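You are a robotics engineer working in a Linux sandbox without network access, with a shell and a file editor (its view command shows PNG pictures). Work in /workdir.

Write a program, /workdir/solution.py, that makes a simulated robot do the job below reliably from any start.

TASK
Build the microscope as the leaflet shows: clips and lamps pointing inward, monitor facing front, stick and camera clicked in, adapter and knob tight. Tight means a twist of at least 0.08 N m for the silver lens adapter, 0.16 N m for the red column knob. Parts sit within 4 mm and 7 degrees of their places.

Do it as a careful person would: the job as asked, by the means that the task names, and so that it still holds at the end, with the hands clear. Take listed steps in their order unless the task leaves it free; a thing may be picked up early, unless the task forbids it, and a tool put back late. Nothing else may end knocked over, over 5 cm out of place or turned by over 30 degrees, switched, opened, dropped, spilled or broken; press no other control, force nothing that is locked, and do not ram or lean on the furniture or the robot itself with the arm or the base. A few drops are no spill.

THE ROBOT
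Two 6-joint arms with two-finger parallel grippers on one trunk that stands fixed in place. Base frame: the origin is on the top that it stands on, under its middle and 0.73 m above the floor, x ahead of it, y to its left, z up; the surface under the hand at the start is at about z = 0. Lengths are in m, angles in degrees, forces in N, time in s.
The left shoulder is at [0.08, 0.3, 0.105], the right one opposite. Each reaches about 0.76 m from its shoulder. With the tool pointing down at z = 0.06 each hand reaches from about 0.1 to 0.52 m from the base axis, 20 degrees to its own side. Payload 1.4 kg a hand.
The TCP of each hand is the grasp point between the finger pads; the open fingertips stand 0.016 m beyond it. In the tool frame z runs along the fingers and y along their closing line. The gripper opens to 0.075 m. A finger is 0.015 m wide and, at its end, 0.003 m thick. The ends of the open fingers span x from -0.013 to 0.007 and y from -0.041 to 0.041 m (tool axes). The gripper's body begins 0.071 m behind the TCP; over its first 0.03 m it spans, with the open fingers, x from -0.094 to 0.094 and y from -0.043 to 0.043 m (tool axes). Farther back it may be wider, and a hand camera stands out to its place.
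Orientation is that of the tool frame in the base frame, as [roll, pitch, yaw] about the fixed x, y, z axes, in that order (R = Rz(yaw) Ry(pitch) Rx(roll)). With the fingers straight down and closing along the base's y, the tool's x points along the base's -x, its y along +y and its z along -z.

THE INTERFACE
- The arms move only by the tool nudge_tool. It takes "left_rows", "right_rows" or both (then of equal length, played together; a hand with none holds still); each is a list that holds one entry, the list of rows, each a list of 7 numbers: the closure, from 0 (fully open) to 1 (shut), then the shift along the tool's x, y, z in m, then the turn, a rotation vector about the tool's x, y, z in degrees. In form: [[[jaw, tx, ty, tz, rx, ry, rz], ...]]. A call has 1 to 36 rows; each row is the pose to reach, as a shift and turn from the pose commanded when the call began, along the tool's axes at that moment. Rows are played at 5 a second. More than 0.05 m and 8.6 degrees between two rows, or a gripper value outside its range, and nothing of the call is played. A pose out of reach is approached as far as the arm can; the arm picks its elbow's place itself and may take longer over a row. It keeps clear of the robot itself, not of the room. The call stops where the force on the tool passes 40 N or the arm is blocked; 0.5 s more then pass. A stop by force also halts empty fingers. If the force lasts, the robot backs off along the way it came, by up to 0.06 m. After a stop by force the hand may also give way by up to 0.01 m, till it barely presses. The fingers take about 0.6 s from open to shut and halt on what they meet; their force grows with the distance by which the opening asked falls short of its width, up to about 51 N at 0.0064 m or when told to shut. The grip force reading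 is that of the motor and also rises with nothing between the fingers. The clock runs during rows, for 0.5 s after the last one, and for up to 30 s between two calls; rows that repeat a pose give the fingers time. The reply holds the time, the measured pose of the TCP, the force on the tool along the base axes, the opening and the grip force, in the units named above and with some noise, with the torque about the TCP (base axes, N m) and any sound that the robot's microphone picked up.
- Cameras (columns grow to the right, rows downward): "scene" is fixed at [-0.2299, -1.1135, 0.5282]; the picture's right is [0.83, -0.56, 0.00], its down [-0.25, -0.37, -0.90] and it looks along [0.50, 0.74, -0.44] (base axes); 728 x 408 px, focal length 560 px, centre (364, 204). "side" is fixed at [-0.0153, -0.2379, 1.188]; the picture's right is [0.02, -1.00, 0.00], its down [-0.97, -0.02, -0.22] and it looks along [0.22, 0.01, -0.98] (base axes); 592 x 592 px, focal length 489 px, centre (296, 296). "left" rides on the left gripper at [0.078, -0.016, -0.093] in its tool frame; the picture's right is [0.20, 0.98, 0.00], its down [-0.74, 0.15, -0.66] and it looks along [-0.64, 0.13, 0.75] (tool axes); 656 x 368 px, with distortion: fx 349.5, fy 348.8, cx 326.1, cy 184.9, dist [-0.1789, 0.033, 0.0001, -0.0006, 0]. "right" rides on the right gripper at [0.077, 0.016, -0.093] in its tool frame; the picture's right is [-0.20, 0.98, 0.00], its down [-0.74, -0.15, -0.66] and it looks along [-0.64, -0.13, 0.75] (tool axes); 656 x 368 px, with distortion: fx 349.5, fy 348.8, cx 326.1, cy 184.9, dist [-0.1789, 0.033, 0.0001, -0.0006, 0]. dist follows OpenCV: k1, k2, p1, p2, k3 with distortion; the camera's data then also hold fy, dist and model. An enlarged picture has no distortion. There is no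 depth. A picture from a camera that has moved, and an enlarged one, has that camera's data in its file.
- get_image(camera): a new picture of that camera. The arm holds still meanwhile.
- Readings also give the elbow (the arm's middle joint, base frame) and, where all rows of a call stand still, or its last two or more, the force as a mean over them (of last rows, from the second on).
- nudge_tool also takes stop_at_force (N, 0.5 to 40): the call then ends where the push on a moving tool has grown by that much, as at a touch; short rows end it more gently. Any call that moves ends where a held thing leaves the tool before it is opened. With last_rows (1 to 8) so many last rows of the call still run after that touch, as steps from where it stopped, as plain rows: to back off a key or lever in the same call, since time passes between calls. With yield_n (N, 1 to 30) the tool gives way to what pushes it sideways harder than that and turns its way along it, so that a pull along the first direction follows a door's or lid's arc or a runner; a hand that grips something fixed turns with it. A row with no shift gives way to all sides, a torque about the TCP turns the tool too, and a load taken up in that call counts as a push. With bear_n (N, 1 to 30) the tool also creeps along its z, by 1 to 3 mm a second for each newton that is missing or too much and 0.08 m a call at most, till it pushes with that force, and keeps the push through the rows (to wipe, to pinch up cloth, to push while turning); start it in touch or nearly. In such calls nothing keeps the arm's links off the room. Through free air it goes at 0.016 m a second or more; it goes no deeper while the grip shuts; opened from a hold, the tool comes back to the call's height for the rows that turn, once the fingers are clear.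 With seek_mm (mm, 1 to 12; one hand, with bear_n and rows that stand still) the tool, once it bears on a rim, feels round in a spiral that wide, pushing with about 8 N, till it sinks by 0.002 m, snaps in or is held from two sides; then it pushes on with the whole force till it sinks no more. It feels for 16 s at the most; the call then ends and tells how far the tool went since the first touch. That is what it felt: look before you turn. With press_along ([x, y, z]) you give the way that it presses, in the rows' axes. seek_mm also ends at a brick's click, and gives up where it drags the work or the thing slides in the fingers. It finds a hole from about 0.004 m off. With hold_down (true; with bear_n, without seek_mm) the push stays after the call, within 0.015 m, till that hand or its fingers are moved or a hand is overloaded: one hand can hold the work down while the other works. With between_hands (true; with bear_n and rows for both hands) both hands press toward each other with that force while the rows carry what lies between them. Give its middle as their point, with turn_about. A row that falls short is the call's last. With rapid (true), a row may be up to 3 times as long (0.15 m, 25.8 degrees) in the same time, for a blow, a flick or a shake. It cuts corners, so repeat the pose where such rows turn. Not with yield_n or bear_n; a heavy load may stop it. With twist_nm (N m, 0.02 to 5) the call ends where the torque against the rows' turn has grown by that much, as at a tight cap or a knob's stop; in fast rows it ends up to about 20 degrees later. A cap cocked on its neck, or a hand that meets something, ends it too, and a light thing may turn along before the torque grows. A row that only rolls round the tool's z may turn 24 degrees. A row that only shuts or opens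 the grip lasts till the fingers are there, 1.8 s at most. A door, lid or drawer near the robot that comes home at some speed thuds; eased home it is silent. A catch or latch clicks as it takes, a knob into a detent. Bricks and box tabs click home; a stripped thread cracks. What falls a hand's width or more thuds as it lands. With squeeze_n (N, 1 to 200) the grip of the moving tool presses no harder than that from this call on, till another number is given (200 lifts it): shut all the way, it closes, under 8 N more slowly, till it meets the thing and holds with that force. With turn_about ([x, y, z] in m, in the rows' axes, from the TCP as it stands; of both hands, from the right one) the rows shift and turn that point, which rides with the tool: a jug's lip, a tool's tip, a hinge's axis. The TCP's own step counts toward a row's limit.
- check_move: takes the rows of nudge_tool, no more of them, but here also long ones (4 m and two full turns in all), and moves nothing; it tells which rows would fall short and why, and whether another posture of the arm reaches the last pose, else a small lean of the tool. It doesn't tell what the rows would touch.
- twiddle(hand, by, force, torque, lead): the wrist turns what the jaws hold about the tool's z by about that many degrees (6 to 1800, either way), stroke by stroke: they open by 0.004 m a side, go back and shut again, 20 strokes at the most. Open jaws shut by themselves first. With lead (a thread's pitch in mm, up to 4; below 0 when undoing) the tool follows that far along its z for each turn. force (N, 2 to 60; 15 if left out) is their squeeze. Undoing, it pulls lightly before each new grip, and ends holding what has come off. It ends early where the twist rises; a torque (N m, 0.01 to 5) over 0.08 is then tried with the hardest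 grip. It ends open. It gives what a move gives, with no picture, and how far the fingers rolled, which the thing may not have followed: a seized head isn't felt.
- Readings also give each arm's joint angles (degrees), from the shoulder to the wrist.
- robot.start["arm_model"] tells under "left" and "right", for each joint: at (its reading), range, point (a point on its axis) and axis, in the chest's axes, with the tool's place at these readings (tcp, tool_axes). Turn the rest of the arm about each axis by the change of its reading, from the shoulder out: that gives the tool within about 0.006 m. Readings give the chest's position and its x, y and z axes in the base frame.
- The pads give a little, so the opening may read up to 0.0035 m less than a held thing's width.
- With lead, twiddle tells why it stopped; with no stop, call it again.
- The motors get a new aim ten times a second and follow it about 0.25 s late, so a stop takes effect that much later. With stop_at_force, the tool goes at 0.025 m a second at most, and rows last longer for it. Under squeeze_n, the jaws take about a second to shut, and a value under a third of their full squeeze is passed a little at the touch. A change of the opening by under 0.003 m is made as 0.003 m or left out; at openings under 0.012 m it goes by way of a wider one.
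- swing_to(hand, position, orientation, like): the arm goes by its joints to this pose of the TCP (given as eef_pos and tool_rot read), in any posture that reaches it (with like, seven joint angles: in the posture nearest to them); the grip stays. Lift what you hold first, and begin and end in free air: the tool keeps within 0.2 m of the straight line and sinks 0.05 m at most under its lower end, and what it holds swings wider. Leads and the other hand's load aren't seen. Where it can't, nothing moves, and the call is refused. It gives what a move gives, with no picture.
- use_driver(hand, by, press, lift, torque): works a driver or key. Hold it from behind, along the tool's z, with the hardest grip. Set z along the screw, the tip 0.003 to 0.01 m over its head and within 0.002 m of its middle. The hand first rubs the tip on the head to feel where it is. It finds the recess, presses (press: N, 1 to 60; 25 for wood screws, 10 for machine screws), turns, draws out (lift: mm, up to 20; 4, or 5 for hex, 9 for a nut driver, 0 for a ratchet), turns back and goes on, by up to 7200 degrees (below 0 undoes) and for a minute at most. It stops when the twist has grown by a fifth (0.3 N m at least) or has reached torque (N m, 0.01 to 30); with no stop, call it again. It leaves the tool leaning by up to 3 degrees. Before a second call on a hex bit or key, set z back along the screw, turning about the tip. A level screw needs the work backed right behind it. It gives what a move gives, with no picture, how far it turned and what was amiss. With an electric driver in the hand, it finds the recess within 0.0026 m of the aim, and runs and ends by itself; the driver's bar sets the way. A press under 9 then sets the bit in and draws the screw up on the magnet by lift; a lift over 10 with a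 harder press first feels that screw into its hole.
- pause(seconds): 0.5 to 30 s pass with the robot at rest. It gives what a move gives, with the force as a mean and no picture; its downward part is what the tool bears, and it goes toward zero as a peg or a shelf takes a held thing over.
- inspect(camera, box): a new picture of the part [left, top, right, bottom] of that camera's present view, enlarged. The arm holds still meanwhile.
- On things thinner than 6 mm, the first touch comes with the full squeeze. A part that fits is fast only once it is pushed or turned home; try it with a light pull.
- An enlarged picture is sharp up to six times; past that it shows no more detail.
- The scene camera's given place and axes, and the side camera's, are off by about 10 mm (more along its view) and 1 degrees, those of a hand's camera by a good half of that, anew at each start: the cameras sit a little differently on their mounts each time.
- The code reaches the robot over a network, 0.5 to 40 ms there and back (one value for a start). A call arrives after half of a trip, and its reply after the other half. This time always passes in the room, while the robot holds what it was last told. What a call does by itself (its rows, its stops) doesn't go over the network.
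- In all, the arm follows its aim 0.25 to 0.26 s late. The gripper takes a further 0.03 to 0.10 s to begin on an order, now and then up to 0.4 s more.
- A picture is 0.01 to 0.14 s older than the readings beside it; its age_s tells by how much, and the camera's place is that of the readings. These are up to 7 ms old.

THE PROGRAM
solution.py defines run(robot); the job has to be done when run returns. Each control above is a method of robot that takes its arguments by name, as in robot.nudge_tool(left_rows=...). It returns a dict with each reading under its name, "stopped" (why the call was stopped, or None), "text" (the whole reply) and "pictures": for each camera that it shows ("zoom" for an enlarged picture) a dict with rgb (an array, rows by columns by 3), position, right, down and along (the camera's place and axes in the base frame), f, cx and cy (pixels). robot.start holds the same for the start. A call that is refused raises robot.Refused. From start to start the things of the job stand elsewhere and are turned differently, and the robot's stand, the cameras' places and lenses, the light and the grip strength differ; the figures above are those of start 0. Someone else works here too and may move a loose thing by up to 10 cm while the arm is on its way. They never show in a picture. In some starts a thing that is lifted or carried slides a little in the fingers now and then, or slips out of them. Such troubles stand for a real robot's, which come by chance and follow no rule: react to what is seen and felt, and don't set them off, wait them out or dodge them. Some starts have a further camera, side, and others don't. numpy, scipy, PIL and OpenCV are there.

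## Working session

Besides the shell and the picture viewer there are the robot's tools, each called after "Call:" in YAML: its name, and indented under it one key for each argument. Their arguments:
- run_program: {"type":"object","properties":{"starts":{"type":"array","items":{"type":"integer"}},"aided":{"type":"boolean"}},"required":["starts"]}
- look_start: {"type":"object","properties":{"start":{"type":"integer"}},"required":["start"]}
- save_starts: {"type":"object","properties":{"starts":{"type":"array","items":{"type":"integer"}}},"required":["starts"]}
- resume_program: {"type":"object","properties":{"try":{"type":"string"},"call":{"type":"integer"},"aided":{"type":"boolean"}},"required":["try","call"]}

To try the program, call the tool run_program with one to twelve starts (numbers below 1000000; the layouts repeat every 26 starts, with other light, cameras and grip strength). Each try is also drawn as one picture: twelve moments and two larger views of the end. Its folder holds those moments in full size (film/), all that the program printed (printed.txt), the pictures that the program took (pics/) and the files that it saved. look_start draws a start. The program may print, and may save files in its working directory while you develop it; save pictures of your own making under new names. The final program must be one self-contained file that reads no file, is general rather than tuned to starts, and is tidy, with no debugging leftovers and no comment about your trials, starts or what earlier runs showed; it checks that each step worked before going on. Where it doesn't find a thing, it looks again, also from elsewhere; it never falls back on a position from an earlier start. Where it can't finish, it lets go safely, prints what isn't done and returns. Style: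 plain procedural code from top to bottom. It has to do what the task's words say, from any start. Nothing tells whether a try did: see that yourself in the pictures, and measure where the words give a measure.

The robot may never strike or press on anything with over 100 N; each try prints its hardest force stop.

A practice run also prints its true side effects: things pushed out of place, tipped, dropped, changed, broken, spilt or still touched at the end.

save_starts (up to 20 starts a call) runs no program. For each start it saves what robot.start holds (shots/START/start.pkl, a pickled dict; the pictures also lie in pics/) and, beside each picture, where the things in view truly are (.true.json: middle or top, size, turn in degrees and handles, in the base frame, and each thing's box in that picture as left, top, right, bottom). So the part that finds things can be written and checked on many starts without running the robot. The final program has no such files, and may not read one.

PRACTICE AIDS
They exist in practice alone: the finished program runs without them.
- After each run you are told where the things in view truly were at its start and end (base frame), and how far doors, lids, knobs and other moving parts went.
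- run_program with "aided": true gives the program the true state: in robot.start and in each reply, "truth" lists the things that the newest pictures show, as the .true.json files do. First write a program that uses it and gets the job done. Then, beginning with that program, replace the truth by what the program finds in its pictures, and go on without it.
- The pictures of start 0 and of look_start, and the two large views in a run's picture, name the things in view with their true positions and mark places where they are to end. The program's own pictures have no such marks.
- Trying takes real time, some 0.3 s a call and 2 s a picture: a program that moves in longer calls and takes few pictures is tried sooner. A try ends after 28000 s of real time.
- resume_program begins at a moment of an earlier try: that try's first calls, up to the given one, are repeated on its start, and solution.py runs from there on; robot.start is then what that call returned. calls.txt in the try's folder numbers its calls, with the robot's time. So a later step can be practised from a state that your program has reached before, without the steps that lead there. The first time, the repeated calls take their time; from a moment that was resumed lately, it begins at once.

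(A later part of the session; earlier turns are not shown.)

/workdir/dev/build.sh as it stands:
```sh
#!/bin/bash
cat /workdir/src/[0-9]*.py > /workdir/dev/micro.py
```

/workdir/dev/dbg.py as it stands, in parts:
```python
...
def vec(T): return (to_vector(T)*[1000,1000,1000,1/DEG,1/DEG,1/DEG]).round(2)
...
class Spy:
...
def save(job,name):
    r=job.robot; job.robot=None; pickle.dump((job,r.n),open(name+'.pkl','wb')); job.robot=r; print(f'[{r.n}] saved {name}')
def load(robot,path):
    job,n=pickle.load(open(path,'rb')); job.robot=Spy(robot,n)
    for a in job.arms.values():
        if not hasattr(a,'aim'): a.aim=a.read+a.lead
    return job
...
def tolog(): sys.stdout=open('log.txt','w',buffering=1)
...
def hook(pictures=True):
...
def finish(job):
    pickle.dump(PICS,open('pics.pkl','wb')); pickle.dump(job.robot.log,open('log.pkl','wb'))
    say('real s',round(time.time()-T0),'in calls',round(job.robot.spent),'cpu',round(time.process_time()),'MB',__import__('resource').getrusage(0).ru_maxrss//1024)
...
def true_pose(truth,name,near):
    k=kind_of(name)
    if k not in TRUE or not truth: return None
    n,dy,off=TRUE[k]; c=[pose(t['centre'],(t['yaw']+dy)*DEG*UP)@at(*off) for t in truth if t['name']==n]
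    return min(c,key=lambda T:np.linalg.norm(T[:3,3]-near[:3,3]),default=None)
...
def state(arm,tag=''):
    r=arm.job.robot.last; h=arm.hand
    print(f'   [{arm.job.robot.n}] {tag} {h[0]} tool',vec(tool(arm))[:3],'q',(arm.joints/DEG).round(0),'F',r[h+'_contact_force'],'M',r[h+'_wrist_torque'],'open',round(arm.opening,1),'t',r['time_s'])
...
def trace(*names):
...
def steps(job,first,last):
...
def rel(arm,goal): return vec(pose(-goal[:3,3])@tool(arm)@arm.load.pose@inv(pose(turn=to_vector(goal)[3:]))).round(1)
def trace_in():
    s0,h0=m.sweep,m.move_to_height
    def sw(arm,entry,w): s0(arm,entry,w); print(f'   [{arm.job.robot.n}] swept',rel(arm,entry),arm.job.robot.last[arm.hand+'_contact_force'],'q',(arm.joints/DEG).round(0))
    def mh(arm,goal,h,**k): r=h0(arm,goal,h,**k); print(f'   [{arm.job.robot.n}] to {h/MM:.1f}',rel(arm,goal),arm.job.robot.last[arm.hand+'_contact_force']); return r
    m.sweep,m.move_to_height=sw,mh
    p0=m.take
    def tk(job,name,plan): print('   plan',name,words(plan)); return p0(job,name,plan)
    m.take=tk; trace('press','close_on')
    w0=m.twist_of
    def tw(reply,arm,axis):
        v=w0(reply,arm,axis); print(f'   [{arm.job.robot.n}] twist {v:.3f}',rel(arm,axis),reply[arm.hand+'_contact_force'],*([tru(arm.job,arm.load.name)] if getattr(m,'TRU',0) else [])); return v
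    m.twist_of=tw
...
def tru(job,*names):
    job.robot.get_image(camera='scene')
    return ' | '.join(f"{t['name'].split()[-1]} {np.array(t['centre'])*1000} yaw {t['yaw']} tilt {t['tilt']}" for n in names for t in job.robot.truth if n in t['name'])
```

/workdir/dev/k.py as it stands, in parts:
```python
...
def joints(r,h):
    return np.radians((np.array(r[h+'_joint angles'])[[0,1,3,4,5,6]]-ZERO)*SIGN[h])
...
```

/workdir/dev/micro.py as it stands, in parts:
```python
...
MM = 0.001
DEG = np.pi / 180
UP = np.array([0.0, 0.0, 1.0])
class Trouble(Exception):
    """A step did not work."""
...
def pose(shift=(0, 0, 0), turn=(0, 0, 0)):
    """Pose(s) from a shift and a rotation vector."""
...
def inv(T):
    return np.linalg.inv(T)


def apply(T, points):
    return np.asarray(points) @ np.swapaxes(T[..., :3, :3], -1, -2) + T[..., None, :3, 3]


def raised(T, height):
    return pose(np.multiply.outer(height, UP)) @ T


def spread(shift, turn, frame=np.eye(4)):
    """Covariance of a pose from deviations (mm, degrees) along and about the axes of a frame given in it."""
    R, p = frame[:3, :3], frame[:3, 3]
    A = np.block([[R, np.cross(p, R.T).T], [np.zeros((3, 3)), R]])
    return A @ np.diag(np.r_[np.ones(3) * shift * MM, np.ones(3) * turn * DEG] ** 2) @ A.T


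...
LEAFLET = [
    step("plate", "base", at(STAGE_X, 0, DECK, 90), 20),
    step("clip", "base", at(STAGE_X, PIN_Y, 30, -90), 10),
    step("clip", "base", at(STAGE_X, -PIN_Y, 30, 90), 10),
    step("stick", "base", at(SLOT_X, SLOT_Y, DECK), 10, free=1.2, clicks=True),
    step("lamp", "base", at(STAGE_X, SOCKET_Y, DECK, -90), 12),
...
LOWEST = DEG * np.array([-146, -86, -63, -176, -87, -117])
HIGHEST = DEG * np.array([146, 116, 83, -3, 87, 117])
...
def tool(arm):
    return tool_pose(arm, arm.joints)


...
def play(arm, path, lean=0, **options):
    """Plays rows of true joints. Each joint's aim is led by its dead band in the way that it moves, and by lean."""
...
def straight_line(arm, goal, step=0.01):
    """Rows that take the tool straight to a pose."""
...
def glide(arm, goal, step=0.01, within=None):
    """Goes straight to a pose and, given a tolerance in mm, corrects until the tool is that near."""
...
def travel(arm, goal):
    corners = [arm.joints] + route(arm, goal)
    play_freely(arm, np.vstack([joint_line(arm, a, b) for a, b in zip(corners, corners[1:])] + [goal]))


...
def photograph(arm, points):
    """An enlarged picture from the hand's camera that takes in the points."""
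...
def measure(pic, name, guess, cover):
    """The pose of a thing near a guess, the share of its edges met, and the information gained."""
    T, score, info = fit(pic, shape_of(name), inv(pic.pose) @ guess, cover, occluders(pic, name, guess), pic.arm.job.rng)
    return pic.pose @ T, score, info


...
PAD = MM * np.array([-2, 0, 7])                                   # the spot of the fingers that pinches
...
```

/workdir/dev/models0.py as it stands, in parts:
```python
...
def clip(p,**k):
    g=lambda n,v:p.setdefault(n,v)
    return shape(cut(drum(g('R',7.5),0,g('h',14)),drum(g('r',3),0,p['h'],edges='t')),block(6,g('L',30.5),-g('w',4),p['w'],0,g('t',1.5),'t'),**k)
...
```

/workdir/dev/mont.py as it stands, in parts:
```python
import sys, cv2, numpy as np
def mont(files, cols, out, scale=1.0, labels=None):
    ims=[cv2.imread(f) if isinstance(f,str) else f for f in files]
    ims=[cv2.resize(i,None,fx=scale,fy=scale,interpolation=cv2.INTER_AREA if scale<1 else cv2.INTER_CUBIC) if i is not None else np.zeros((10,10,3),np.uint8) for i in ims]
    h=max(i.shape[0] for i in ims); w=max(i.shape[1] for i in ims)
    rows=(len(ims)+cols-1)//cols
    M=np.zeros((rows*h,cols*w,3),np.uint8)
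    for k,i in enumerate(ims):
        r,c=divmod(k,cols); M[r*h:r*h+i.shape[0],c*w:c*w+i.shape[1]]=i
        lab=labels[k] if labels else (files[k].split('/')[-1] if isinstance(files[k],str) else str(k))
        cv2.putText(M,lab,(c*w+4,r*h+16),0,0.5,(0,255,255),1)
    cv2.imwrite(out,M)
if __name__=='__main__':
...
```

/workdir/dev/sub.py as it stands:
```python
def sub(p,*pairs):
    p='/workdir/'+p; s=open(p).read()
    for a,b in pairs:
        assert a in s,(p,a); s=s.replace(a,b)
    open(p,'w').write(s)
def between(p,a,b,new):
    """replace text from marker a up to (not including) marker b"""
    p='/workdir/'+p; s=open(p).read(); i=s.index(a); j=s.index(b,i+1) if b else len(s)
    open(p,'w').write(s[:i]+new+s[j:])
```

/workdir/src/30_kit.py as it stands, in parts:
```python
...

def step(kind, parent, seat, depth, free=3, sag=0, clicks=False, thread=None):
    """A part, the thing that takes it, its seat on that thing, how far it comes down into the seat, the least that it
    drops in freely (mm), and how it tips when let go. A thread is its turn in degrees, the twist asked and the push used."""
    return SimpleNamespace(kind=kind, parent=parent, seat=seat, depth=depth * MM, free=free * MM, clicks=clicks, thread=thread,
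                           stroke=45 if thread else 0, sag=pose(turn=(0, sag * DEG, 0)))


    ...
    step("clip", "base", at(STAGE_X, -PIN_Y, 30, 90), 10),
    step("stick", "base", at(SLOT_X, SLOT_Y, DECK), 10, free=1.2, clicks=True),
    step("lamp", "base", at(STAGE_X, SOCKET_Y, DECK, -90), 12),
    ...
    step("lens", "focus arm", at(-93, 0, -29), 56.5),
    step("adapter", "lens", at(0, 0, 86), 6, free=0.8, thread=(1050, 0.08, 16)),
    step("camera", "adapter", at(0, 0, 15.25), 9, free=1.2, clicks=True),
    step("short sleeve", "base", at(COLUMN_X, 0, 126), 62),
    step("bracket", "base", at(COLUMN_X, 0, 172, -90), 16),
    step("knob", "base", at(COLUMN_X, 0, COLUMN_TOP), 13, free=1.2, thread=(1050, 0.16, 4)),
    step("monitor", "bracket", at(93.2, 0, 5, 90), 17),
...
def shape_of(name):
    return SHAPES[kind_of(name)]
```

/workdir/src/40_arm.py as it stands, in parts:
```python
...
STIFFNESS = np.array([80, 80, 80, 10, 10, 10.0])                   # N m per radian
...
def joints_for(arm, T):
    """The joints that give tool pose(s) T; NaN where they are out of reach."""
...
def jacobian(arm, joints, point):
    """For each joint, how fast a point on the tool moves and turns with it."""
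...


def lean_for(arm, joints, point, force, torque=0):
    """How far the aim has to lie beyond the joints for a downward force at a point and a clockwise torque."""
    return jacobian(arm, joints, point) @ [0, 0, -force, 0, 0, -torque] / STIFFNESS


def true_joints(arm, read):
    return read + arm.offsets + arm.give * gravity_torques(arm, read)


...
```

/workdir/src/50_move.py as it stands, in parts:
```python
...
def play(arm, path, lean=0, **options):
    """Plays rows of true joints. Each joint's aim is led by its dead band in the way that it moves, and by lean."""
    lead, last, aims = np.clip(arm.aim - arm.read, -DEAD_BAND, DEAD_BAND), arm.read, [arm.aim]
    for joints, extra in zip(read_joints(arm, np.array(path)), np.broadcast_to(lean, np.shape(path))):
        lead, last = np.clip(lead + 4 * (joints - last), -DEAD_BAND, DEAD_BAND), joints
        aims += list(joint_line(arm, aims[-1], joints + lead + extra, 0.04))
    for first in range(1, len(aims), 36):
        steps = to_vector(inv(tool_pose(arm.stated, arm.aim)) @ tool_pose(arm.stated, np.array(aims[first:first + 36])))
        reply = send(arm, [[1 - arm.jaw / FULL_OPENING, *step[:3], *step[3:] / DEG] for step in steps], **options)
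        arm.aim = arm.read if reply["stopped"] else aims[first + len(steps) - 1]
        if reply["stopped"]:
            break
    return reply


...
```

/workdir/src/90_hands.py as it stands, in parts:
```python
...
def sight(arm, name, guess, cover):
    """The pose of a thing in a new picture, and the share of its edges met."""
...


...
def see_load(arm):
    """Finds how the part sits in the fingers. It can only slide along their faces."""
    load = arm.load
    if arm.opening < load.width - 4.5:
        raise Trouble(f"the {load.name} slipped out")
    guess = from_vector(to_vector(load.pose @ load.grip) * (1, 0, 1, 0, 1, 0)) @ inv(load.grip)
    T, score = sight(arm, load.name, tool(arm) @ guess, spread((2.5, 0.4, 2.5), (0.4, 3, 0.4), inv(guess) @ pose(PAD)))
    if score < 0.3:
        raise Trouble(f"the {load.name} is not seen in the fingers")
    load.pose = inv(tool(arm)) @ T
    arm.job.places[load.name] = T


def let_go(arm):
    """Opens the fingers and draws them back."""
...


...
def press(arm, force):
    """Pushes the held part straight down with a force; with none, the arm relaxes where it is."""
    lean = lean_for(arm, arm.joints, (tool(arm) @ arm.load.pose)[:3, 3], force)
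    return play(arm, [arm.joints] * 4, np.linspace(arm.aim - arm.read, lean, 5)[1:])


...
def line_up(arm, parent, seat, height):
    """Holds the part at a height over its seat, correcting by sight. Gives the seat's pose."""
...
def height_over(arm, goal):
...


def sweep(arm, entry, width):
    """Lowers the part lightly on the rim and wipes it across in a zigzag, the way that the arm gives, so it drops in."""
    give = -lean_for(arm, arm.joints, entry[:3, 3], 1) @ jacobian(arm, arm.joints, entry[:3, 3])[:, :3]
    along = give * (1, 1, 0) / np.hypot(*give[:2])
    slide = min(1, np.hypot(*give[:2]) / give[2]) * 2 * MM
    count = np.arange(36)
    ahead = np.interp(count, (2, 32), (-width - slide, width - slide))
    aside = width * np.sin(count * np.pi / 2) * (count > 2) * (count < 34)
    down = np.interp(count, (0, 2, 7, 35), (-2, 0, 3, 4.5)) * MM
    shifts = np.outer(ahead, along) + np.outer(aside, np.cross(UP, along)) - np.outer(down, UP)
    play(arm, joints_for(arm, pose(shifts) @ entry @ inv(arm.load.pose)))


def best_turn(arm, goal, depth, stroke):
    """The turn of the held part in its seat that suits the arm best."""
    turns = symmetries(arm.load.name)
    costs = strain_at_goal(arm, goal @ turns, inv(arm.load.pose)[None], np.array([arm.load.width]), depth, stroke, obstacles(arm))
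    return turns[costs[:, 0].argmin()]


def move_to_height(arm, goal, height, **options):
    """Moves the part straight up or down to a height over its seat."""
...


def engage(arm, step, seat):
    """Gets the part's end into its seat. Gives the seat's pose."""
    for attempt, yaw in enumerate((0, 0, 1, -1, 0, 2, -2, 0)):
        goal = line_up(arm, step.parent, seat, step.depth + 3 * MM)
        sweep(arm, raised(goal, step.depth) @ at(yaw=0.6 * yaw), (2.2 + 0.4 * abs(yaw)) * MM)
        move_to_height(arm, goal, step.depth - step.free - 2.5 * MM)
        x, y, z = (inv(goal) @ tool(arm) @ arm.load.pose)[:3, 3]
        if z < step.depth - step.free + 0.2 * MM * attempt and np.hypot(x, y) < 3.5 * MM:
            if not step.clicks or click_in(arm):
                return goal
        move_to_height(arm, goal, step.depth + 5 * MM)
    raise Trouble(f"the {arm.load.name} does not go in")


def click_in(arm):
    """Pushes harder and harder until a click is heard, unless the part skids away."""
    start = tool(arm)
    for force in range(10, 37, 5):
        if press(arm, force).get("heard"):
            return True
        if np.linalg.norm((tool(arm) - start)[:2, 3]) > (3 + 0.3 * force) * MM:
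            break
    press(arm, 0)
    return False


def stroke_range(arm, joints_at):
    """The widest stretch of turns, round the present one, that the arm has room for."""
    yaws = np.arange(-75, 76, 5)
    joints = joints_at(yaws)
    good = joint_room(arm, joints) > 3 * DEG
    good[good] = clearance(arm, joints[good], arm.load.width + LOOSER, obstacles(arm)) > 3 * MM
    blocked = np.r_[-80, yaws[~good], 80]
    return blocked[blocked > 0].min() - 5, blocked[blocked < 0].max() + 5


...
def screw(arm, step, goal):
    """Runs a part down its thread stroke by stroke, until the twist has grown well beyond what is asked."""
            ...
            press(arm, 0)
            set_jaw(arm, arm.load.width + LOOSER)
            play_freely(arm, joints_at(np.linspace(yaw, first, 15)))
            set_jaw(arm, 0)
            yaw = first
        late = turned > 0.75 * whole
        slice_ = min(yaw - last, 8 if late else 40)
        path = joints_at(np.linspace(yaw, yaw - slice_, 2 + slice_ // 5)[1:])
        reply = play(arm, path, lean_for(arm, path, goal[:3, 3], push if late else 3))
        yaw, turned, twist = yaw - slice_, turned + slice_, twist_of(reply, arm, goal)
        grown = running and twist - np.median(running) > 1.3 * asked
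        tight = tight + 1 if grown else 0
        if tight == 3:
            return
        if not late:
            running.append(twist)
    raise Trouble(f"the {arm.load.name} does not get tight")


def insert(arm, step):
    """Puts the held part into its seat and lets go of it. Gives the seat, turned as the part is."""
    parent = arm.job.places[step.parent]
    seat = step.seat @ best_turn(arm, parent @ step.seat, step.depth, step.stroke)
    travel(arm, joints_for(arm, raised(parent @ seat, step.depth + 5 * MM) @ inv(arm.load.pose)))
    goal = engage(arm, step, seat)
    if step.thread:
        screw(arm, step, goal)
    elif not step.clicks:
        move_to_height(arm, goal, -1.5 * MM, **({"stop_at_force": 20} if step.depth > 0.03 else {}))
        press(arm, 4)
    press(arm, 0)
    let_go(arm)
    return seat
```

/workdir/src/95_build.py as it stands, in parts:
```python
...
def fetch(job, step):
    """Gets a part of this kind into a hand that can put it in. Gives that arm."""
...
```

```bash
cd /workdir/runs/021_start0; grep -v "taken\|saved" log.txt | cut -c1-200 | sed 's/  */ /g' | grep -v " press " | head -150
```

```text
===== adapter
 [426] r adapter 0.41 d=[ 0.1 -0.2 0.1 -0.1 0.1 0. ] err=[2.4 0.3 0.8] tilt=[-1.9 0.4] yaw=0.0
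 [427] r lens 0.53 d=[ 0.8 0.7 0.5 -0. 0. 0. ] err=[ 2.7 -0.2 1.1] tilt=[-1.8 0. ] yaw=0.0
 [428] swept [ 1.1 -0.2 -1.9 -0.2 -0.8 -0. ] [1.7, 3.1, 0.7] q [-13. -38. 32. -22. -14. -25.]
 [429] to 2.7 [ 1.4 0.1 5. -0.4 -1.2 0. ] [1.3, -1.0, 2.2]
 [430] twist 0.076 [ 0.5 -0.6 1.9 0.9 0.3 -39.9] [0.7, -2.4, -3.3]
 [431] twist 0.072 [ 0.2 -1.3 2.1 1.7 -0.1 -75.2] [-0.1, -3.1, -2.5]
 [436] twist 0.067 [ 1.6 0.5 4.2 0.3 -0.3 -4.9] [2.1, -1.1, 0.4]
 [437] twist 0.103 [ 1.3 -2.2 3.7 1. -0.1 -45.3] [-1.5, -2.2, 0.3]
 [438] twist 0.062 [ 1. -2.6 4.2 1.5 -0.1 -75.4] [-1.2, -2.8, -0.6]
 [443] twist 0.137 [ 1.4 -0.6 4.2 0. -0.2 -5. ] [1.2, -2.1, 3.2]
 [444] twist 0.078 [ 0.8 -2. 3.7 0.8 0.2 -45.1] [-0.6, -2.7, 1.2]
 [445] twist 0.085 [ -0.2 -2.7 4.2 1.7 -0. -75. ] [-1.3, -4.4, 0.3]
 [450] twist 0.097 [ 1. 0.7 3.1 0.3 -0.1 -5.2] [0.0, -2.5, -0.6]
 [451] twist 0.093 [ 1.6 -0.6 3. 0.9 0.1 -45.1] [-1.0, -3.3, 0.3]
 [452] twist 0.081 [ 1.2 -1.6 2.7 2.3 -0.3 -74.9] [-0.7, -1.7, 0.1]
 [457] twist 0.126 [ 0.3 -0.2 3.5 0.4 -0.2 -5.1] [1.6, -2.8, 1.9]
 [458] twist 0.083 [ 0.4 -1. 3.1 1.2 0. -45. ] [-0.4, -3.5, 0.9]
 [459] twist 0.075 [ 0.4 -1.8 3.1 2.2 -0.1 -74.8] [-0.9, -3.1, 0.8]
 [464] twist 0.110 [ 0.2 0.8 2.3 0.3 0.1 -5. ] [0.0, -2.7, 4.7]
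 [465] twist 0.083 [ 0.7 -0.4 2.1 1.1 0.4 -45.4] [-1.8, -2.7, 0.1]
 [466] twist 0.076 [ 0.4 -0.9 2.4 2.1 0. -75. ] [-1.1, -2.5, 0.2]
 [471] twist 0.098 [ 1.5 0.3 1.7 0.2 0. -4.7] [0.9, -2.3, 0.8]
 [472] twist 0.106 [ 1.2 -1.3 1. 1.1 0. -44.8] [-1.1, -2.2, 1.3]
 [473] twist 0.083 [ 1. -1.5 1.2 1.9 -0. -74.6] [-0.7, -3.3, -0.5]
 [478] twist 0.091 [ 0.5 1.2 1.1 0.6 -0.2 -4.6] [1.1, -1.6, 3.2]
 [479] twist 0.068 [ 1.5 -0.6 0.5 1.5 0.4 -44.8] [-0.9, -2.7, -0.7]
 [480] twist 0.125 [ -1.4 1.4 -2.9 2. 1.2 -52.8] [0.4, -2.7, 10.3]
 [481] twist 0.128 [ -0.9 1.3 -2.8 1.9 1.3 -60.9] [-1.0, -4.4, 8.4]
 [482] twist 0.096 [ -0.9 1.3 -2.5 2.2 1.2 -68.8] [-1.1, -3.8, 9.7]
 [483] twist 0.083 [ -0.5 1.2 -2.5 2.2 1. -75.2] [-0.2, -3.4, 9.5]
 [488] twist 0.067 [-0.2 0.6 -3.1 -0.6 0.7 27.6] [0.1, -0.4, 12.9]
 [489] twist 0.112 [-0.6 1. -3.6 -0.3 0.7 19.3] [1.2, -0.8, 14.6]
 [490] twist 0.102 [-0.4 1.2 -3.5 -0. 1. 11.1] [1.5, -2.4, 13.7]
 [491] twist 0.092 [-0.6 0.9 -4.2 0.3 0.9 3.5] [2.2, -2.0, 13.5]
 [492] twist 0.106 [-1. 0.9 -4.2 0.5 0.7 -4.6] [2.5, -2.7, 14.4]
 [493] twist 0.117 [ -0.4 0.4 -4.4 0.6 1.1 -12.7] [1.1, -3.1, 13.9]
 [494] twist 0.150 [ -0.7 0.3 -4.2 0.8 1.3 -20.7] [1.5, -3.4, 11.0]
 [495] twist 0.083 [ -0.7 0.4 -4.5 0.7 1.3 -28.8] [-0.3, -1.9, 9.5]
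 [496] twist 0.057 [ -0.6 0.3 -4.6 0.9 1.3 -36.6] [0.4, -2.8, 10.7]
 [497] twist 0.103 [ -0.6 -0.2 -4.5 1. 1.4 -44.7] [0.4, -2.3, 9.6]
 [498] twist 0.082 [ -0.8 -0.3 -4.4 0.9 1.4 -53. ] [0.4, -3.9, 9.6]
 [499] twist 0.032 [ -0.8 -0.7 -4.2 1.1 1.2 -61. ] [2.6, -3.3, 10.3]
 [500] twist 0.083 [ -0.4 -0.6 -4.1 1.4 1. -68.7] [0.5, -3.6, 10.7]
 [501] twist 0.075 [ -0.4 -0.9 -3.6 1.3 1.2 -75.3] [0.0, -4.5, 9.3]
 [506] twist 0.103 [-1.6 0.9 -3. -0.2 0.5 27.5] [1.5, 0.0, 11.9]
 [507] twist 0.076 [-1.7 1.6 -3.7 0.1 0.8 19.4] [1.0, -2.0, 12.2]
 [508] twist 0.143 [-1.7 1.8 -3.8 0.4 1. 11.4] [0.0, -2.9, 11.4]
 [509] twist 0.106 [-1.7 1.8 -3.9 0.6 1. 3.2] [-0.9, -3.2, 12.8]
 [510] twist 0.121 [-1.8 2.2 -4.5 0.7 0.8 -4.7] [1.6, -3.8, 14.5]
 [511] twist 0.144 [ -1.8 2. -4.4 0.8 1.2 -12.7] [1.6, -3.0, 14.1]
 [512] twist 0.127 [ -1.8 2.4 -4.3 0.9 1.4 -20.9] [2.2, -3.8, 11.0]
 [513] twist 0.114 [ -2. 2. -4.6 1.1 1.4 -29. ] [-1.4, -3.1, 9.8]
 [514] twist 0.114 [ -1.8 1.6 -4.3 1.3 1.6 -36.6] [-0.2, -2.6, 9.9]
 [515] twist 0.073 [ -1.8 1.7 -4.3 1.5 1.6 -44.6] [-0.2, -1.7, 10.2]
 [516] twist 0.099 [ -1.5 1.5 -4.4 1.6 1.5 -52.9] [-0.7, -3.5, 9.8]
 [517] twist 0.114 [ -1.3 1.2 -3.9 1.8 1.5 -60.7] [0.3, -2.7, 9.3]
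 [518] twist 0.050 [ -1.2 1.2 -4.1 1.9 1.4 -69.1] [-0.2, -3.6, 9.4]
 [519] twist 0.096 [ -0.8 1.6 -4.1 2. 1.1 -75.1] [-0.3, -4.0, 10.0]
 [524] twist 0.062 [-1.2 1.1 -3. -0.4 0.4 27.2] [1.8, -1.4, 14.1]
 [525] twist 0.094 [-1. 1.1 -3.1 -0. 0.5 19.1] [1.3, -2.9, 13.4]
 [526] twist 0.148 [-1.3 1. -3.4 0.3 0.6 11.5] [-0.6, -2.7, 13.2]
 [527] twist 0.141 [-1.4 1. -3.7 0.5 0.6 3.7] [0.3, -1.3, 14.0]
 [528] twist 0.167 [-2.1 1.7 -3.7 0.6 1. -4. ] [0.7, 0.1, 13.5]
 [529] twist 0.249 [ -2. 2. -3.9 0.6 1.3 -11.8] [-1.3, -3.1, 13.6]
 [530] twist 0.239 [ -2. 1.5 -3.7 0.8 1.4 -20. ] [2.2, -3.6, 10.8]
 [531] twist 0.235 [ -2.2 1.4 -4.4 1. 1.3 -28.2] [-1.4, -2.5, 10.7]
 [535] r adapter 0.36 d=[ 0.5 -0.1 0.7 -0.1 -0.1 0. ] err=[0.2 0.6 1.2] tilt=[-1.9 -0.1] yaw=0.0
 [536] r lens 0.67 d=[ 0.3 0.1 1.4 -0. 0.3 0. ] err=[2.2 0.2 1.9] tilt=[-1.5 0. ] yaw=0.0
535 adapter after 0.36 [ 0.6 0.7 -0.7 -0.4 -0. -0. ] err=[0.3 0.1 0.4] tilt=[-1.8 -0. ] yaw=0.0
===== camera
 plan camera 0.04 r+30
 [539] r camera 0.80 d=[-1.3 -1.9 -0.8 0.1 0.2 -0. ] err=[-2.8 -1.2 -1.1] tilt=[ 0.3 -0.2] yaw=0.0
 [541] r camera 0.84 d=[-0.1 0.4 -0.3 0.1 0.1 -0. ] err=[-2.9 -0.9 -1.4] tilt=[ 0.4 -0.3] yaw=0.0
 [544] r camera 0.76 d=[ 0.3 0.4 -0.3 -0. 0. 0. ] err=[-2.6 -0.5 -1.2] tilt=[ 0.4 -0.3] yaw=0.0
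 [544] close_on r tool [ 291.26 -598.79 22.14] q [-47. 15. 24. -61. 20. 39.] F [0.3, 0.5, 2.1] M [0.04, 0.09, 0.02] open 40.7 t 928.3
 [546] r camera 0.81 d=[ 0.3 -0.1 0.1 0. -0. -0. ] err=[-1.8 -0.1 -0.2] tilt=[ 1.4 -1.4] yaw=0.0
 [549] r camera 0.81 d=[ 0.3 -0.3 -0. -0. 0.1 -0. ] err=[1.6 0.5 1.2] tilt=[-1.7 0.5] yaw=0.0
 [550] r adapter 0.68 d=[ 0.8 -0.7 0.4 -0. -0.1 0.1] err=[0.7 1. 0.9] tilt=[-1.8 -0.1] yaw=0.0
 [553] r camera 0.82 d=[-0. 0.1 -0.3 -0.1 0.1 0. ] err=[ 1.2 -0.8 1.2] tilt=[-1.6 0. ] yaw=0.0
 [554] r adapter 0.72 d=[-0.5 -0.3 0.8 -0. -0. -0. ] err=[ 0.6 -0.3 1.3] tilt=[-1.8 -0. ] yaw=0.0
 [555] swept [-2.4 -0.2 -2.3 -0. -0.4 0.5] [-1.0, 0.1, 2.4] q [ -2. -38. 26. -19. 6. 11.]
 [556] to 5.3 [-3.1 -0.1 7.6 -0. -0.6 0.3] [0.8, 1.1, 3.9]
 [562] right hand out of reach, approached as far as the arm can: row 2 (row 2: joint 4 at its end (1 is at the shoulder); short by 0.005 m and 1.0 degrees)
 [564] to 14.0 [-1.1 2.1 16. 1. -1.3 1.7] [-1.0, 0.7, -3.3]
 [565] r camera 0.12 d=[-0. -1. 2. -1. -0. 0.] err=[ 2.9 -0.5 0.6] tilt=[-4.1 -1. ] yaw=0.0
real s 428 in calls 423 cpu 5 MB 237
```

```bash
cd /workdir/runs/021_start0; sed -n '/swept \[-2.4/,$p' log.txt | cut -c1-220; grep -n "saved" log.txt; python3 /workdir/dev/mont.py /tmp/a.png 2 1.0 fits/0553_camera.jpg fits/0554_adapter.jpg fits/0565_camera.jpg fits/0535_adapter.jpg; python3 - <<'E'
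import pickle
for n,k,kw,r in pickle.load(open('log.pkl','rb')):
    if n>=553: print(n,k,[ (t['name'][-7:],t['centre'],t['tilt']) for t in r.get('truth') or [] if 'camera' in t['name'] or 'adapter' in t['name']])
E
```

```text
   [555] swept [-2.4 -0.2 -2.3 -0.  -0.4  0.5] [-1.0, 0.1, 2.4] q [ -2. -38.  26. -19.   6.  11.]
   [556] to 5.3 [-3.1 -0.1  7.6 -0.  -0.6  0.3] [0.8, 1.1, 3.9]
   [557] press r tool [ 229.65 -318.72  196.34] q [ -2. -38.  26. -19.   5.  11.] F [0.6, 2.5, 6.7] M [0.0, -0.15, -0.06] open 40.7 t 951.5
   [558] press r tool [ 228.07 -317.7   195.05] q [ -2. -38.  26. -19.   5.  11.] F [-0.2, 0.0, 15.9] M [0.06, -0.3, 0.02] open 40.7 t 952.9
   [559] press r tool [ 227.3  -317.2   193.07] q [ -3. -38.  27. -19.   5.  11.] F [-1.1, 0.8, 17.1] M [-0.01, -0.42, 0.0] open 40.7 t 954.2
   [560] press r tool [ 226.3  -316.29  191.89] q [ -3. -38.  27. -19.   5.  11.] F [-0.8, -1.6, 22.7] M [0.01, -0.53, 0.09] open 40.7 t 955.6
   [561] press r tool [ 225.22 -315.49  190.73] q [ -3. -38.  27. -18.   4.  10.] F [-0.6, -0.1, 27.6] M [0.19, -0.68, 0.01] open 40.7 t 956.9
   [562]  right hand out of reach, approached as far as the arm can: row 2 (row 2: joint 4 at its end (1 is at the shoulder); short by 0.005 m and 1.0 degrees)
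   [562] press r tool [ 221.78 -313.76  184.72] q [ -3. -38.  28. -18.   4.  10.] F [-0.5, -0.6, 29.0] M [0.09, -0.26, -0.05] open 40.7 t 957.8
   [563] press r tool [ 226.9  -316.91  191.21] q [ -3. -38.  27. -19.   4.  10.] F [-2.4, 2.1, 5.1] M [-0.01, 0.13, -0.05] open 40.7 t 959.2
   [564] to 14.0 [-1.1  2.1 16.   1.  -1.3  1.7] [-1.0, 0.7, -3.3]
   [565] r camera 0.12 d=[-0. -1.  2. -1. -0.  0.] err=[ 2.9 -0.5  0.6] tilt=[-4.1 -1. ] yaw=0.0
real s 428 in calls 423 cpu 5 MB 237
2:[424] saved held9
83:[536] saved done9
91:[546] saved held10
553 inspect [('adapter', [0.239, -0.32, 0.164], 2), (' camera', [0.237, -0.319, 0.199], 2)]
554 inspect [('adapter', [0.239, -0.32, 0.164], 2), (' camera', [0.237, -0.319, 0.199], 2)]
555 nudge_tool [('adapter', [0.239, -0.32, 0.164], 2), (' camera', [0.235, -0.32, 0.196], 3)]
556 nudge_tool [('adapter', [0.239, -0.32, 0.164], 2), (' camera', [0.235, -0.32, 0.196], 3)]
557 nudge_tool [('adapter', [0.238, -0.32, 0.163], 2), (' camera', [0.235, -0.32, 0.196], 3)]
558 nudge_tool [('adapter', [0.238, -0.32, 0.163], 2), (' camera', [0.234, -0.32, 0.195], 3)]
559 nudge_tool [('adapter', [0.238, -0.32, 0.163], 2), (' camera', [0.234, -0.32, 0.195], 3)]
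560 nudge_tool [('adapter', [0.238, -0.32, 0.162], 2), (' camera', [0.234, -0.32, 0.195], 3)]
561 nudge_tool [('adapter', [0.238, -0.32, 0.162], 3), (' camera', [0.233, -0.32, 0.194], 5)]
562 nudge_tool [('adapter', [0.239, -0.32, 0.162], 3), (' camera', [0.229, -0.318, 0.19], 20)]
563 nudge_tool [('adapter', [0.239, -0.32, 0.163], 2), (' camera', [0.23, -0.318, 0.192], 21)]
564 nudge_tool [('adapter', [0.24, -0.32, 0.164], 2), (' camera', [0.236, -0.318, 0.207], 22)]
565 inspect [('adapter', [0.24, -0.32, 0.164], 2), (' camera', [0.236, -0.318, 0.207], 22)]
```

View /tmp/a.png

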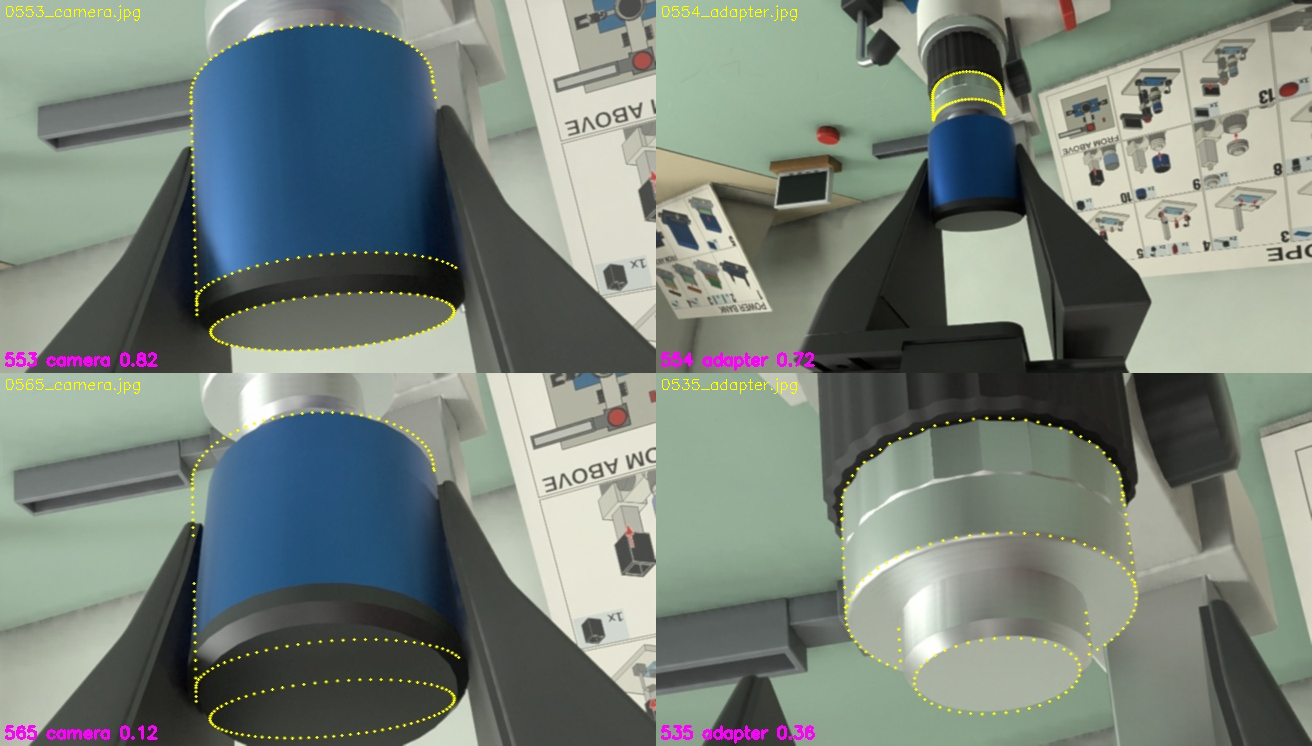

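```bash
cd /workdir/dev; python3 - <<'E'
from sub import *
between('src/40_arm.py','def lean_for','def true_joints','''def lean_for(arm, joints, point, force):
    """How far the aim has to lie beyond the joints to push with a force at a point."""
    return (jacobian(arm, joints, point)[..., :3] @ np.asarray(force)[..., None])[..., 0] / STIFFNESS


''')
sub('src/90_hands.py',('[:3, 3], force)\n','[:3, 3], -force * UP)\n'),('push if late else 3))','-UP * (push if late else 3)))'))
between('src/90_hands.py','def sweep(','def best_turn','''def wipe(arm, middle, ways, yaws, reach, drag, push):
    """Slides the held part round a pose under a light push. Each way is a share of the reach and of the sideways force."""
    places = pose(reach * ways) @ middle @ pose(turn=np.outer(yaws, DEG * UP))
    path = joints_for(arm, places @ inv(arm.load.pose))
    play(arm, path, lean_for(arm, path, middle[:3, 3], drag * ways - push * UP))
    return (tool(arm) @ arm.load.pose)[:3, 3]


def feel_in(arm, goal, reach, drag=1.0, push=2.0, rows=3):
    """Wipes the part to and fro over its seat, each time in another direction, so that it drops in. Gives its play then."""
    middle = raised(goal, height_over(arm, goal))
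    count = np.arange(1, 12 * rows + 1)
    angles = arm.job.rng.uniform(0, np.pi) + count * np.pi / len(count)
    ways = np.sin(count * np.pi / rows)[:, None] * np.c_[np.cos(angles), np.sin(angles), 0 * angles]
    wipe(arm, middle, ways, np.sin(1.3 * count), reach, drag, push)
    across = np.array([-np.sin(arm.joints[0]), np.cos(arm.joints[0]), 0])
    ends = [wipe(arm, middle, np.outer((0.5, 1, 1), side * across), np.zeros(3), reach, 1.5 * drag, push) for side in (1, -1)]
    return np.linalg.norm(ends[0] - ends[1])


''')
sub('dev/dbg.py',("s0,h0=m.sweep,m.move_to_height","s0,h0=m.feel_in,m.move_to_height"),("""    def sw(arm,entry,w): s0(arm,entry,w); print(f'   [{arm.job.robot.n}] swept',rel(arm,entry),arm.job.robot.last[arm.hand+'_contact_force'],'q',(arm.joints/DEG).round(0))""",
"""    def sw(arm,goal,*a,**k): r=s0(arm,goal,*a,**k); print(f'   [{arm.job.robot.n}] felt {r/MM:.1f}',rel(arm,goal),arm.job.robot.last[arm.hand+'_contact_force'],'q',(arm.joints/DEG).round(0)); return r"""),("m.sweep,m.move_to_height=sw,mh","m.feel_in,m.move_to_height=sw,mh"))
open('/workdir/dev/dbg.py','a').write('''
def trial(job,i,variants,count,err=1.0):
    """repeated search attempts with a made-up error of the seat"""
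    step=LEAFLET[i]; arm=next(a for a in job.arms.values() if a.load); rng=np.random.default_rng(1)
    parent=job.places[step.parent]; seat=step.seat@best_turn(arm,parent@step.seat,step.depth,step.stroke)
    travel(arm,joints_for(arm,raised(parent@seat,step.depth+5*MM)@inv(arm.load.pose))); m.QUIET=True
    for k in range(count):
        e=np.r_[rng.normal(size=2)*err,0]*MM
        for v in variants:
            goal=pose(e)@line_up(arm,step.parent,seat,step.depth+3*MM)
            glide(arm,raised(goal,step.depth+2*MM)@inv(arm.load.pose),within=1.2)
            play(arm,straight_line(arm,raised(goal,step.depth-2*MM)@inv(arm.load.pose),0.002)); a=rel(arm,raised(goal,step.depth))[:3]; f=job.robot.last[arm.hand+'_contact_force'][2]
            gap=feel_in(arm,goal,v[0]*MM,*v[1:]); b=rel(arm,raised(goal,step.depth))[:3]
            press(arm,4); c=rel(arm,raised(goal,step.depth))[:3]
            W=true_pose(job.robot.truth,arm.load.name,goal)
            print(v,'e',(e[:2]/MM).round(1),'touch',a,f,f'play {gap/MM:.1f}',b,'pressed',c,'true',(vec(inv(parent@seat)@W)[:3]-(0,0,step.depth/MM)).round(1) if W is not None else '')
            press(arm,0); move_to_height(arm,goal,step.depth+5*MM)
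    m.QUIET=False
''')
E
sh build.sh; cat > ../solution.py <<'E'
import sys; sys.path.insert(0,'/workdir/dev')
from dbg import *
def run(robot):
    hook(); tolog(); job=load(robot,'/workdir/runs/021_start0/held10.pkl')
    try:
        trial(job,10,[(2.5,1,2,3),(2.5,1.5,3,3),(3,0.7,1,3)],5,1.5)
    except Exception: traceback.print_exc(file=OUT)
    finish(job)
E
```

```text
(no output)
```

Call:
resume_program:
  try: "021_start0"
  call: 546
  aided: true

```text
start 0: the program ran to its end; ended at 1210 s after 209 calls; force stops 0; side effects: ms camera is still touched; picture: runs/022_start0/film.png
truly, at the start (base frame, m): blue stage plate middle [0.241, -0.112, 0.005], turned -90.0 degrees; stage clip middle [0.267, -0.005, 0.007], turned -101.0 degrees; spot lamp middle [0.328, -0.021, 0.051], turned -1.0 degrees; stage clip middle [0.163, -0.121, 0.007], turned -60.0 degrees; spot lamp middle [0.327, -0.081, 0.051], turned -1.0 degrees; long column sleeve middle [0.4, -0.169, 0.039], turned -115.0 degrees; short column sleeve middle [0.404, -0.058, 0.023], turned -120.0 degrees; focus arm middle [0.263, -0.52, 0.014], turned -96.0 degrees; zoom lens middle [0.191, -0.606, 0.046], turned -68.0 degrees; grey monitor bracket middle [0.483, -0.525, 0.011], turned -105.0 degrees; small monitor middle [0.437, -0.751, 0.045], turned -110.0 degrees; red memory stick middle [0.315, -0.139, 0.031], turned -91.0 degrees; silver lens adapter middle [0.248, -0.691, 0.012], turned -97.0 degrees; blue camera middle [0.295, -0.603, 0.021], turned -63.0 degrees; red column knob middle [0.381, -0.621, 0.009], turned -113.0 degrees; white dock middle [0.36, 0.295, 0.026], turned -90.0 degrees
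truly, at the end (base frame, m): blue stage plate middle [0.241, -0.319, 0.025], turned 90.0 degrees; stage clip middle [0.242, -0.353, 0.037], turned 86.0 degrees; spot lamp middle [0.241, -0.389, 0.053], turned 90.0 degrees; stage clip middle [0.242, -0.286, 0.037], turned -87.0 degrees; spot lamp middle [0.241, -0.25, 0.053], turned -91.0 degrees; long column sleeve middle [0.335, -0.32, 0.059], turned -90.0 degrees; short column sleeve middle [0.404, -0.058, 0.023], turned -120.0 degrees; focus arm middle [0.285, -0.32, 0.111], turned -90.0 degrees; zoom lens middle [0.241, -0.32, 0.112], turned 172.0 degrees; grey monitor bracket middle [0.483, -0.525, 0.011], turned -105.0 degrees; small monitor middle [0.437, -0.751, 0.045], turned -110.0 degrees; red memory stick middle [0.319, -0.258, 0.033], turned -90.0 degrees; silver lens adapter middle [0.239, -0.32, 0.164], turned 159.0 degrees; blue camera middle [0.238, -0.321, 0.199], turned 13.0 degrees; red column knob middle [0.381, -0.621, 0.009], turned -113.0 degrees; microscope base middle [0.266, -0.32, 0.101], turned -90.0 degrees
real s 1318 in calls 818 cpu 10 MB 205
```

```bash
cd /workdir/runs/022_start0; cut -c1-200 log.txt | sed 's/  */ /g' | head -50
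```

```text
(2.5, 1, 2, 3) e [0.5 1.2] touch [-0.8 -0.5 -0.3] 1.4 play 9.0 [-2.1 -5.7 -1.2] pressed [-1.9 -5. -2.4] true [-3.4 0.7 -0.6]
(2.5, 1.5, 3, 3) e [0.5 1.2] touch [ 0.1 -1.7 -0.2] 1.2 play 9.2 [-3. -5.4 -3.1] pressed [-3.2 -3.6 -4.2] true [-2.7 2. -4.6]
(3, 0.7, 1, 3) e [0.5 1.2] touch [-0.7 -0.8 -0.6] -1.2 play 5.9 [-1.8 -3.9 -0.9] pressed [-1.9 -2.8 -2. ] true [-1.5 1.2 -1.6]
(2.5, 1, 2, 3) e [ 0.5 -2. ] touch [-0.7 0.5 -1.2] 1.2 play 7.2 [-2.5 -2. -3.4] pressed [-3.2 -0.4 -4.6] true [-2.5 1.1 -4.6]
(2.5, 1.5, 3, 3) e [ 0.5 -2. ] touch [ 0.2 0.1 -0.7] 2.0 play 10.3 [-1.9 -3.1 -4.4] pressed [-3. -0.1 -5.7] true [-2.7 2.1 -5.6]
(3, 0.7, 1, 3) e [ 0.5 -2. ] touch [-0.2 -0.8 -0.6] 0.7 play 10.5 [-1.8 -8.2 -0.2] pressed [-2.3 -8.4 -1.9] true [-10.4 -0.1 -1.6]
(2.5, 1, 2, 3) e [1.4 0.7] touch [ 0.2 0.4 -0.2] 2.1 play 8.6 [-3. -5.3 -2.7] pressed [-3.8 -3.6 -3.8] true [-1.5 1.3 -4.6]
(2.5, 1.5, 3, 3) e [1.4 0.7] touch [ 0.1 -0.4 -0.3] 3.0 play 9.9 [-2.9 -4.4 -4.1] pressed [-3.6 -2.4 -5.7] true [-2.5 1.1 -5.6]
(3, 0.7, 1, 3) e [1.4 0.7] touch [-0.2 0.3 -0.7] 2.3 play 5.2 [-1.9 -3.6 -3. ] pressed [-2.7 -1.9 -3.8] true [-0.3 0.6 -3.7]
(2.5, 1, 2, 3) e [-0.8 0.9] touch [ 0.8 -0.5 -1.1] 1.3 play 7.2 [-0.9 -3.6 -2.9] pressed [-1.4 -2.1 -4. ] true [-2.5 1. -3.6]
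(2.5, 1.5, 3, 3) e [-0.8 0.9] touch [ 1. -0.3 0.6] 1.1 play 9.3 [-1.1 -4.5 -2.2] pressed [-1.7 -2.7 -3.9] true [-2.5 1.1 -4.6]
(3, 0.7, 1, 3) e [-0.8 0.9] touch [-0.2 0. -1. ] 1.8 play 6.3 [-0.4 -3.2 -3.3] pressed [-1.4 -1.8 -3.7] true [-1.8 2.3 -3.6]
(2.5, 1, 2, 3) e [0.5 0.4] touch [ 1. 0.8 -1.4] 1.6 play 6.9 [-1.5 -3.5 -5.6] pressed [-1.3 -1. -7.6] true [-1.3 0.4 -7.7]
(2.5, 1.5, 3, 3) e [0.5 0.4] touch [-0.3 0. -1. ] 1.3 play 9.2 [-1.9 -4.4 -5.4] pressed [-2.5 -2.5 -6.9] true [-1.5 1.4 -6.6]
(3, 0.7, 1, 3) e [0.5 0.4] touch [-0.5 -0.5 -1.9] 1.2 play 6.3 [-0.9 -3.2 -3.6] pressed [-1.4 -1.8 -5.2] true [-1.2 0.4 -4.7]
real s 1318 in calls 818 cpu 10 MB 205
```

```bash
cd /workdir/dev; python3 - <<'E'
from sub import *
between('src/90_hands.py','def wipe(','def best_turn','''def wipe(arm, goal, reach, push):
    """Wipes the part to and fro over its seat under a light push, each time in another direction, so that it drops in."""
    count = np.arange(1, 19)
    angles = arm.job.rng.uniform(0, np.pi) + count * np.pi / len(count)
    ways = np.sin(count * np.pi / 3)[:, None] * np.c_[np.cos(angles), np.sin(angles), 0 * angles]
    places = raised(goal, height_over(arm, goal)) @ pose(reach * ways, np.outer(np.sin(1.3 * count), DEG * UP))
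    path = joints_for(arm, places @ inv(arm.load.pose))
    play(arm, path, lean_for(arm, path, places[0, :3, 3], 1.2 * ways - push * UP))


''')
between('src/90_hands.py','def engage(','def click_in','''def engage(arm, step, goal, leeway):
    """Feels for the seat with the part's end. Tells whether it has dropped in."""
    play(arm, straight_line(arm, raised(goal, step.depth - 2 * MM) @ inv(arm.load.pose), 0.002))
    for reach in (2, 2.7, 3.4):
        wipe(arm, goal, reach * MM, 2.5)
        press(arm, 6)
        if height_over(arm, goal) < step.depth - step.free + leeway:
            return True
        press(arm, 1)
    return False


def slide_home(arm, goal):
    """Lowers the part until it rests on its seat, working it free where it sticks. Tells whether it got there."""
    for _ in range(4):
        move_to_height(arm, goal, -1.5 * MM, stop_at_force=12)
        press(arm, 4)
        if height_over(arm, goal) < 2 * MM:
            return True
        wipe(arm, goal, 1.5 * MM, 4)
    return False


''')
between('src/90_hands.py','def click_in','def stroke_range','''def click_in(arm):
    """Pushes harder and harder until a click is heard, unless the part skids away. Tells whether it clicked."""
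    start = tool(arm)
    for force in range(10, 35, 4):
        if press(arm, force).get("heard"):
            return True
        if np.linalg.norm((tool(arm) - start)[:2, 3]) > (3 + 0.3 * force) * MM:
            break
    return False


''')
between('src/90_hands.py','def insert(',None,'''def insert(arm, step):
    """Puts the held part into its seat and lets go of it. Gives the seat, turned as the part is."""
    parent = arm.job.places[step.parent]
    seat = step.seat @ best_turn(arm, parent @ step.seat, step.depth, step.stroke)
    travel(arm, joints_for(arm, raised(parent @ seat, step.depth + 5 * MM) @ inv(arm.load.pose)))
    for attempt in range(6):
        goal = line_up(arm, step.parent, seat, step.depth + 3 * MM)
        home = engage(arm, step, goal, 0.3 * MM * attempt)
        home = home and (screw(arm, step, goal) if step.thread else click_in(arm) if step.clicks else slide_home(arm, goal))
        press(arm, 0)
        if home:
            let_go(arm)
            return seat
        move_to_height(arm, goal, step.depth + 5 * MM, stop_at_force=12)
    raise Trouble(f"the {arm.load.name} does not go in")
''')
sub('src/90_hands.py',('''            return
        if not late:
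            running.append(twist)
    raise Trouble(f"the {arm.load.name} does not get tight")''','''            return True
        if not late:
            running.append(twist)
    return False'''),('''    T, score = sight(arm, load.name, tool(arm) @ guess, spread((2.5, 0.4, 2.5), (0.4, 3, 0.4), inv(guess) @ pose(PAD)))
    if score < 0.3:
''','''    pic = photograph(arm, apply(tool(arm) @ guess, 1.15 * shape_of(load.name).corners))
    fits = [measure(pic, load.name, tool(arm) @ guess, spread((slide, 0.4, slide), (0.4, turn, 0.4), inv(guess) @ pose(PAD)))
            for slide, turn in ((2.5, 3), (5, 12))]
    T, score, _ = fits[fits[1][1] > 1.2 * fits[0][1]]
    if score < 0.25:
'''))
sub('src/50_move.py',('joints + lead + extra, 0.04))','np.clip(joints + lead + extra, LOWEST, HIGHEST), 0.04))'))
sub('src/30_kit.py',('free=3, sag','free=3.5, sag'),('9, free=1.2, clicks','9, clicks'),('13, free=1.2, thread','13, thread'),('free=1.2, clicks','free=1.8, clicks'),('free=0.8, thread','free=1.5, thread'))
between('dev/dbg.py','def trace_in','    p0=m.take','''def trace_in():
    s0,h0,e0=m.wipe,m.move_to_height,m.engage
    def sw(arm,goal,*a,**k): s0(arm,goal,*a,**k); print(f'   [{arm.job.robot.n}] wiped',rel(arm,goal),arm.job.robot.last[arm.hand+'_contact_force'],'q',(arm.joints/DEG).round(0))
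    def mh(arm,goal,h,**k): r=h0(arm,goal,h,**k); print(f'   [{arm.job.robot.n}] to {h/MM:.1f}',rel(arm,goal),arm.job.robot.last[arm.hand+'_contact_force']); return r
    def en(arm,step,goal,l): r=e0(arm,step,goal,l); print(f'   [{arm.job.robot.n}] engage {r}',rel(arm,raised(goal,step.depth))); return r
    m.wipe,m.move_to_height,m.engage=sw,mh,en
''')
between('dev/dbg.py','def trial(',None,'')
sub('dev/dbg.py',("m.take=tk; trace('press','close_on')","""m.take=tk; trace('close_on'); pr0=m.press
    def pr(arm,f):
        r=pr0(arm,f)
        if f>6: state(arm,f'press {f}')
        return r
    m.press=pr"""))
E
sh build.sh; cat > ../solution.py <<'E'
import sys; sys.path.insert(0,'/workdir/dev')
from dbg import *
def run(robot):
    hook(); tolog(); job=load(robot,'/workdir/runs/021_start0/held10.pkl')
    try:
        trace_in()
        steps(job,10,13)
        step=LEAFLET[13]; arm=m.fetch(job,step); save(job,'held13')
        parent=job.places[step.parent]; seat=step.seat@best_turn(arm,parent@step.seat,step.depth,step.stroke)
        travel(arm,joints_for(arm,raised(parent@seat,step.depth+5*MM)@inv(arm.load.pose)))
        goal=job.goal=line_up(arm,step.parent,seat,step.depth+3*MM); m.engage(arm,step,goal,0); print(rel(arm,goal),tru(job,'knob')); save(job,'engaged13')
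    except Exception: traceback.print_exc(file=OUT)
    finish(job)
E
```

```text
(no output)
```

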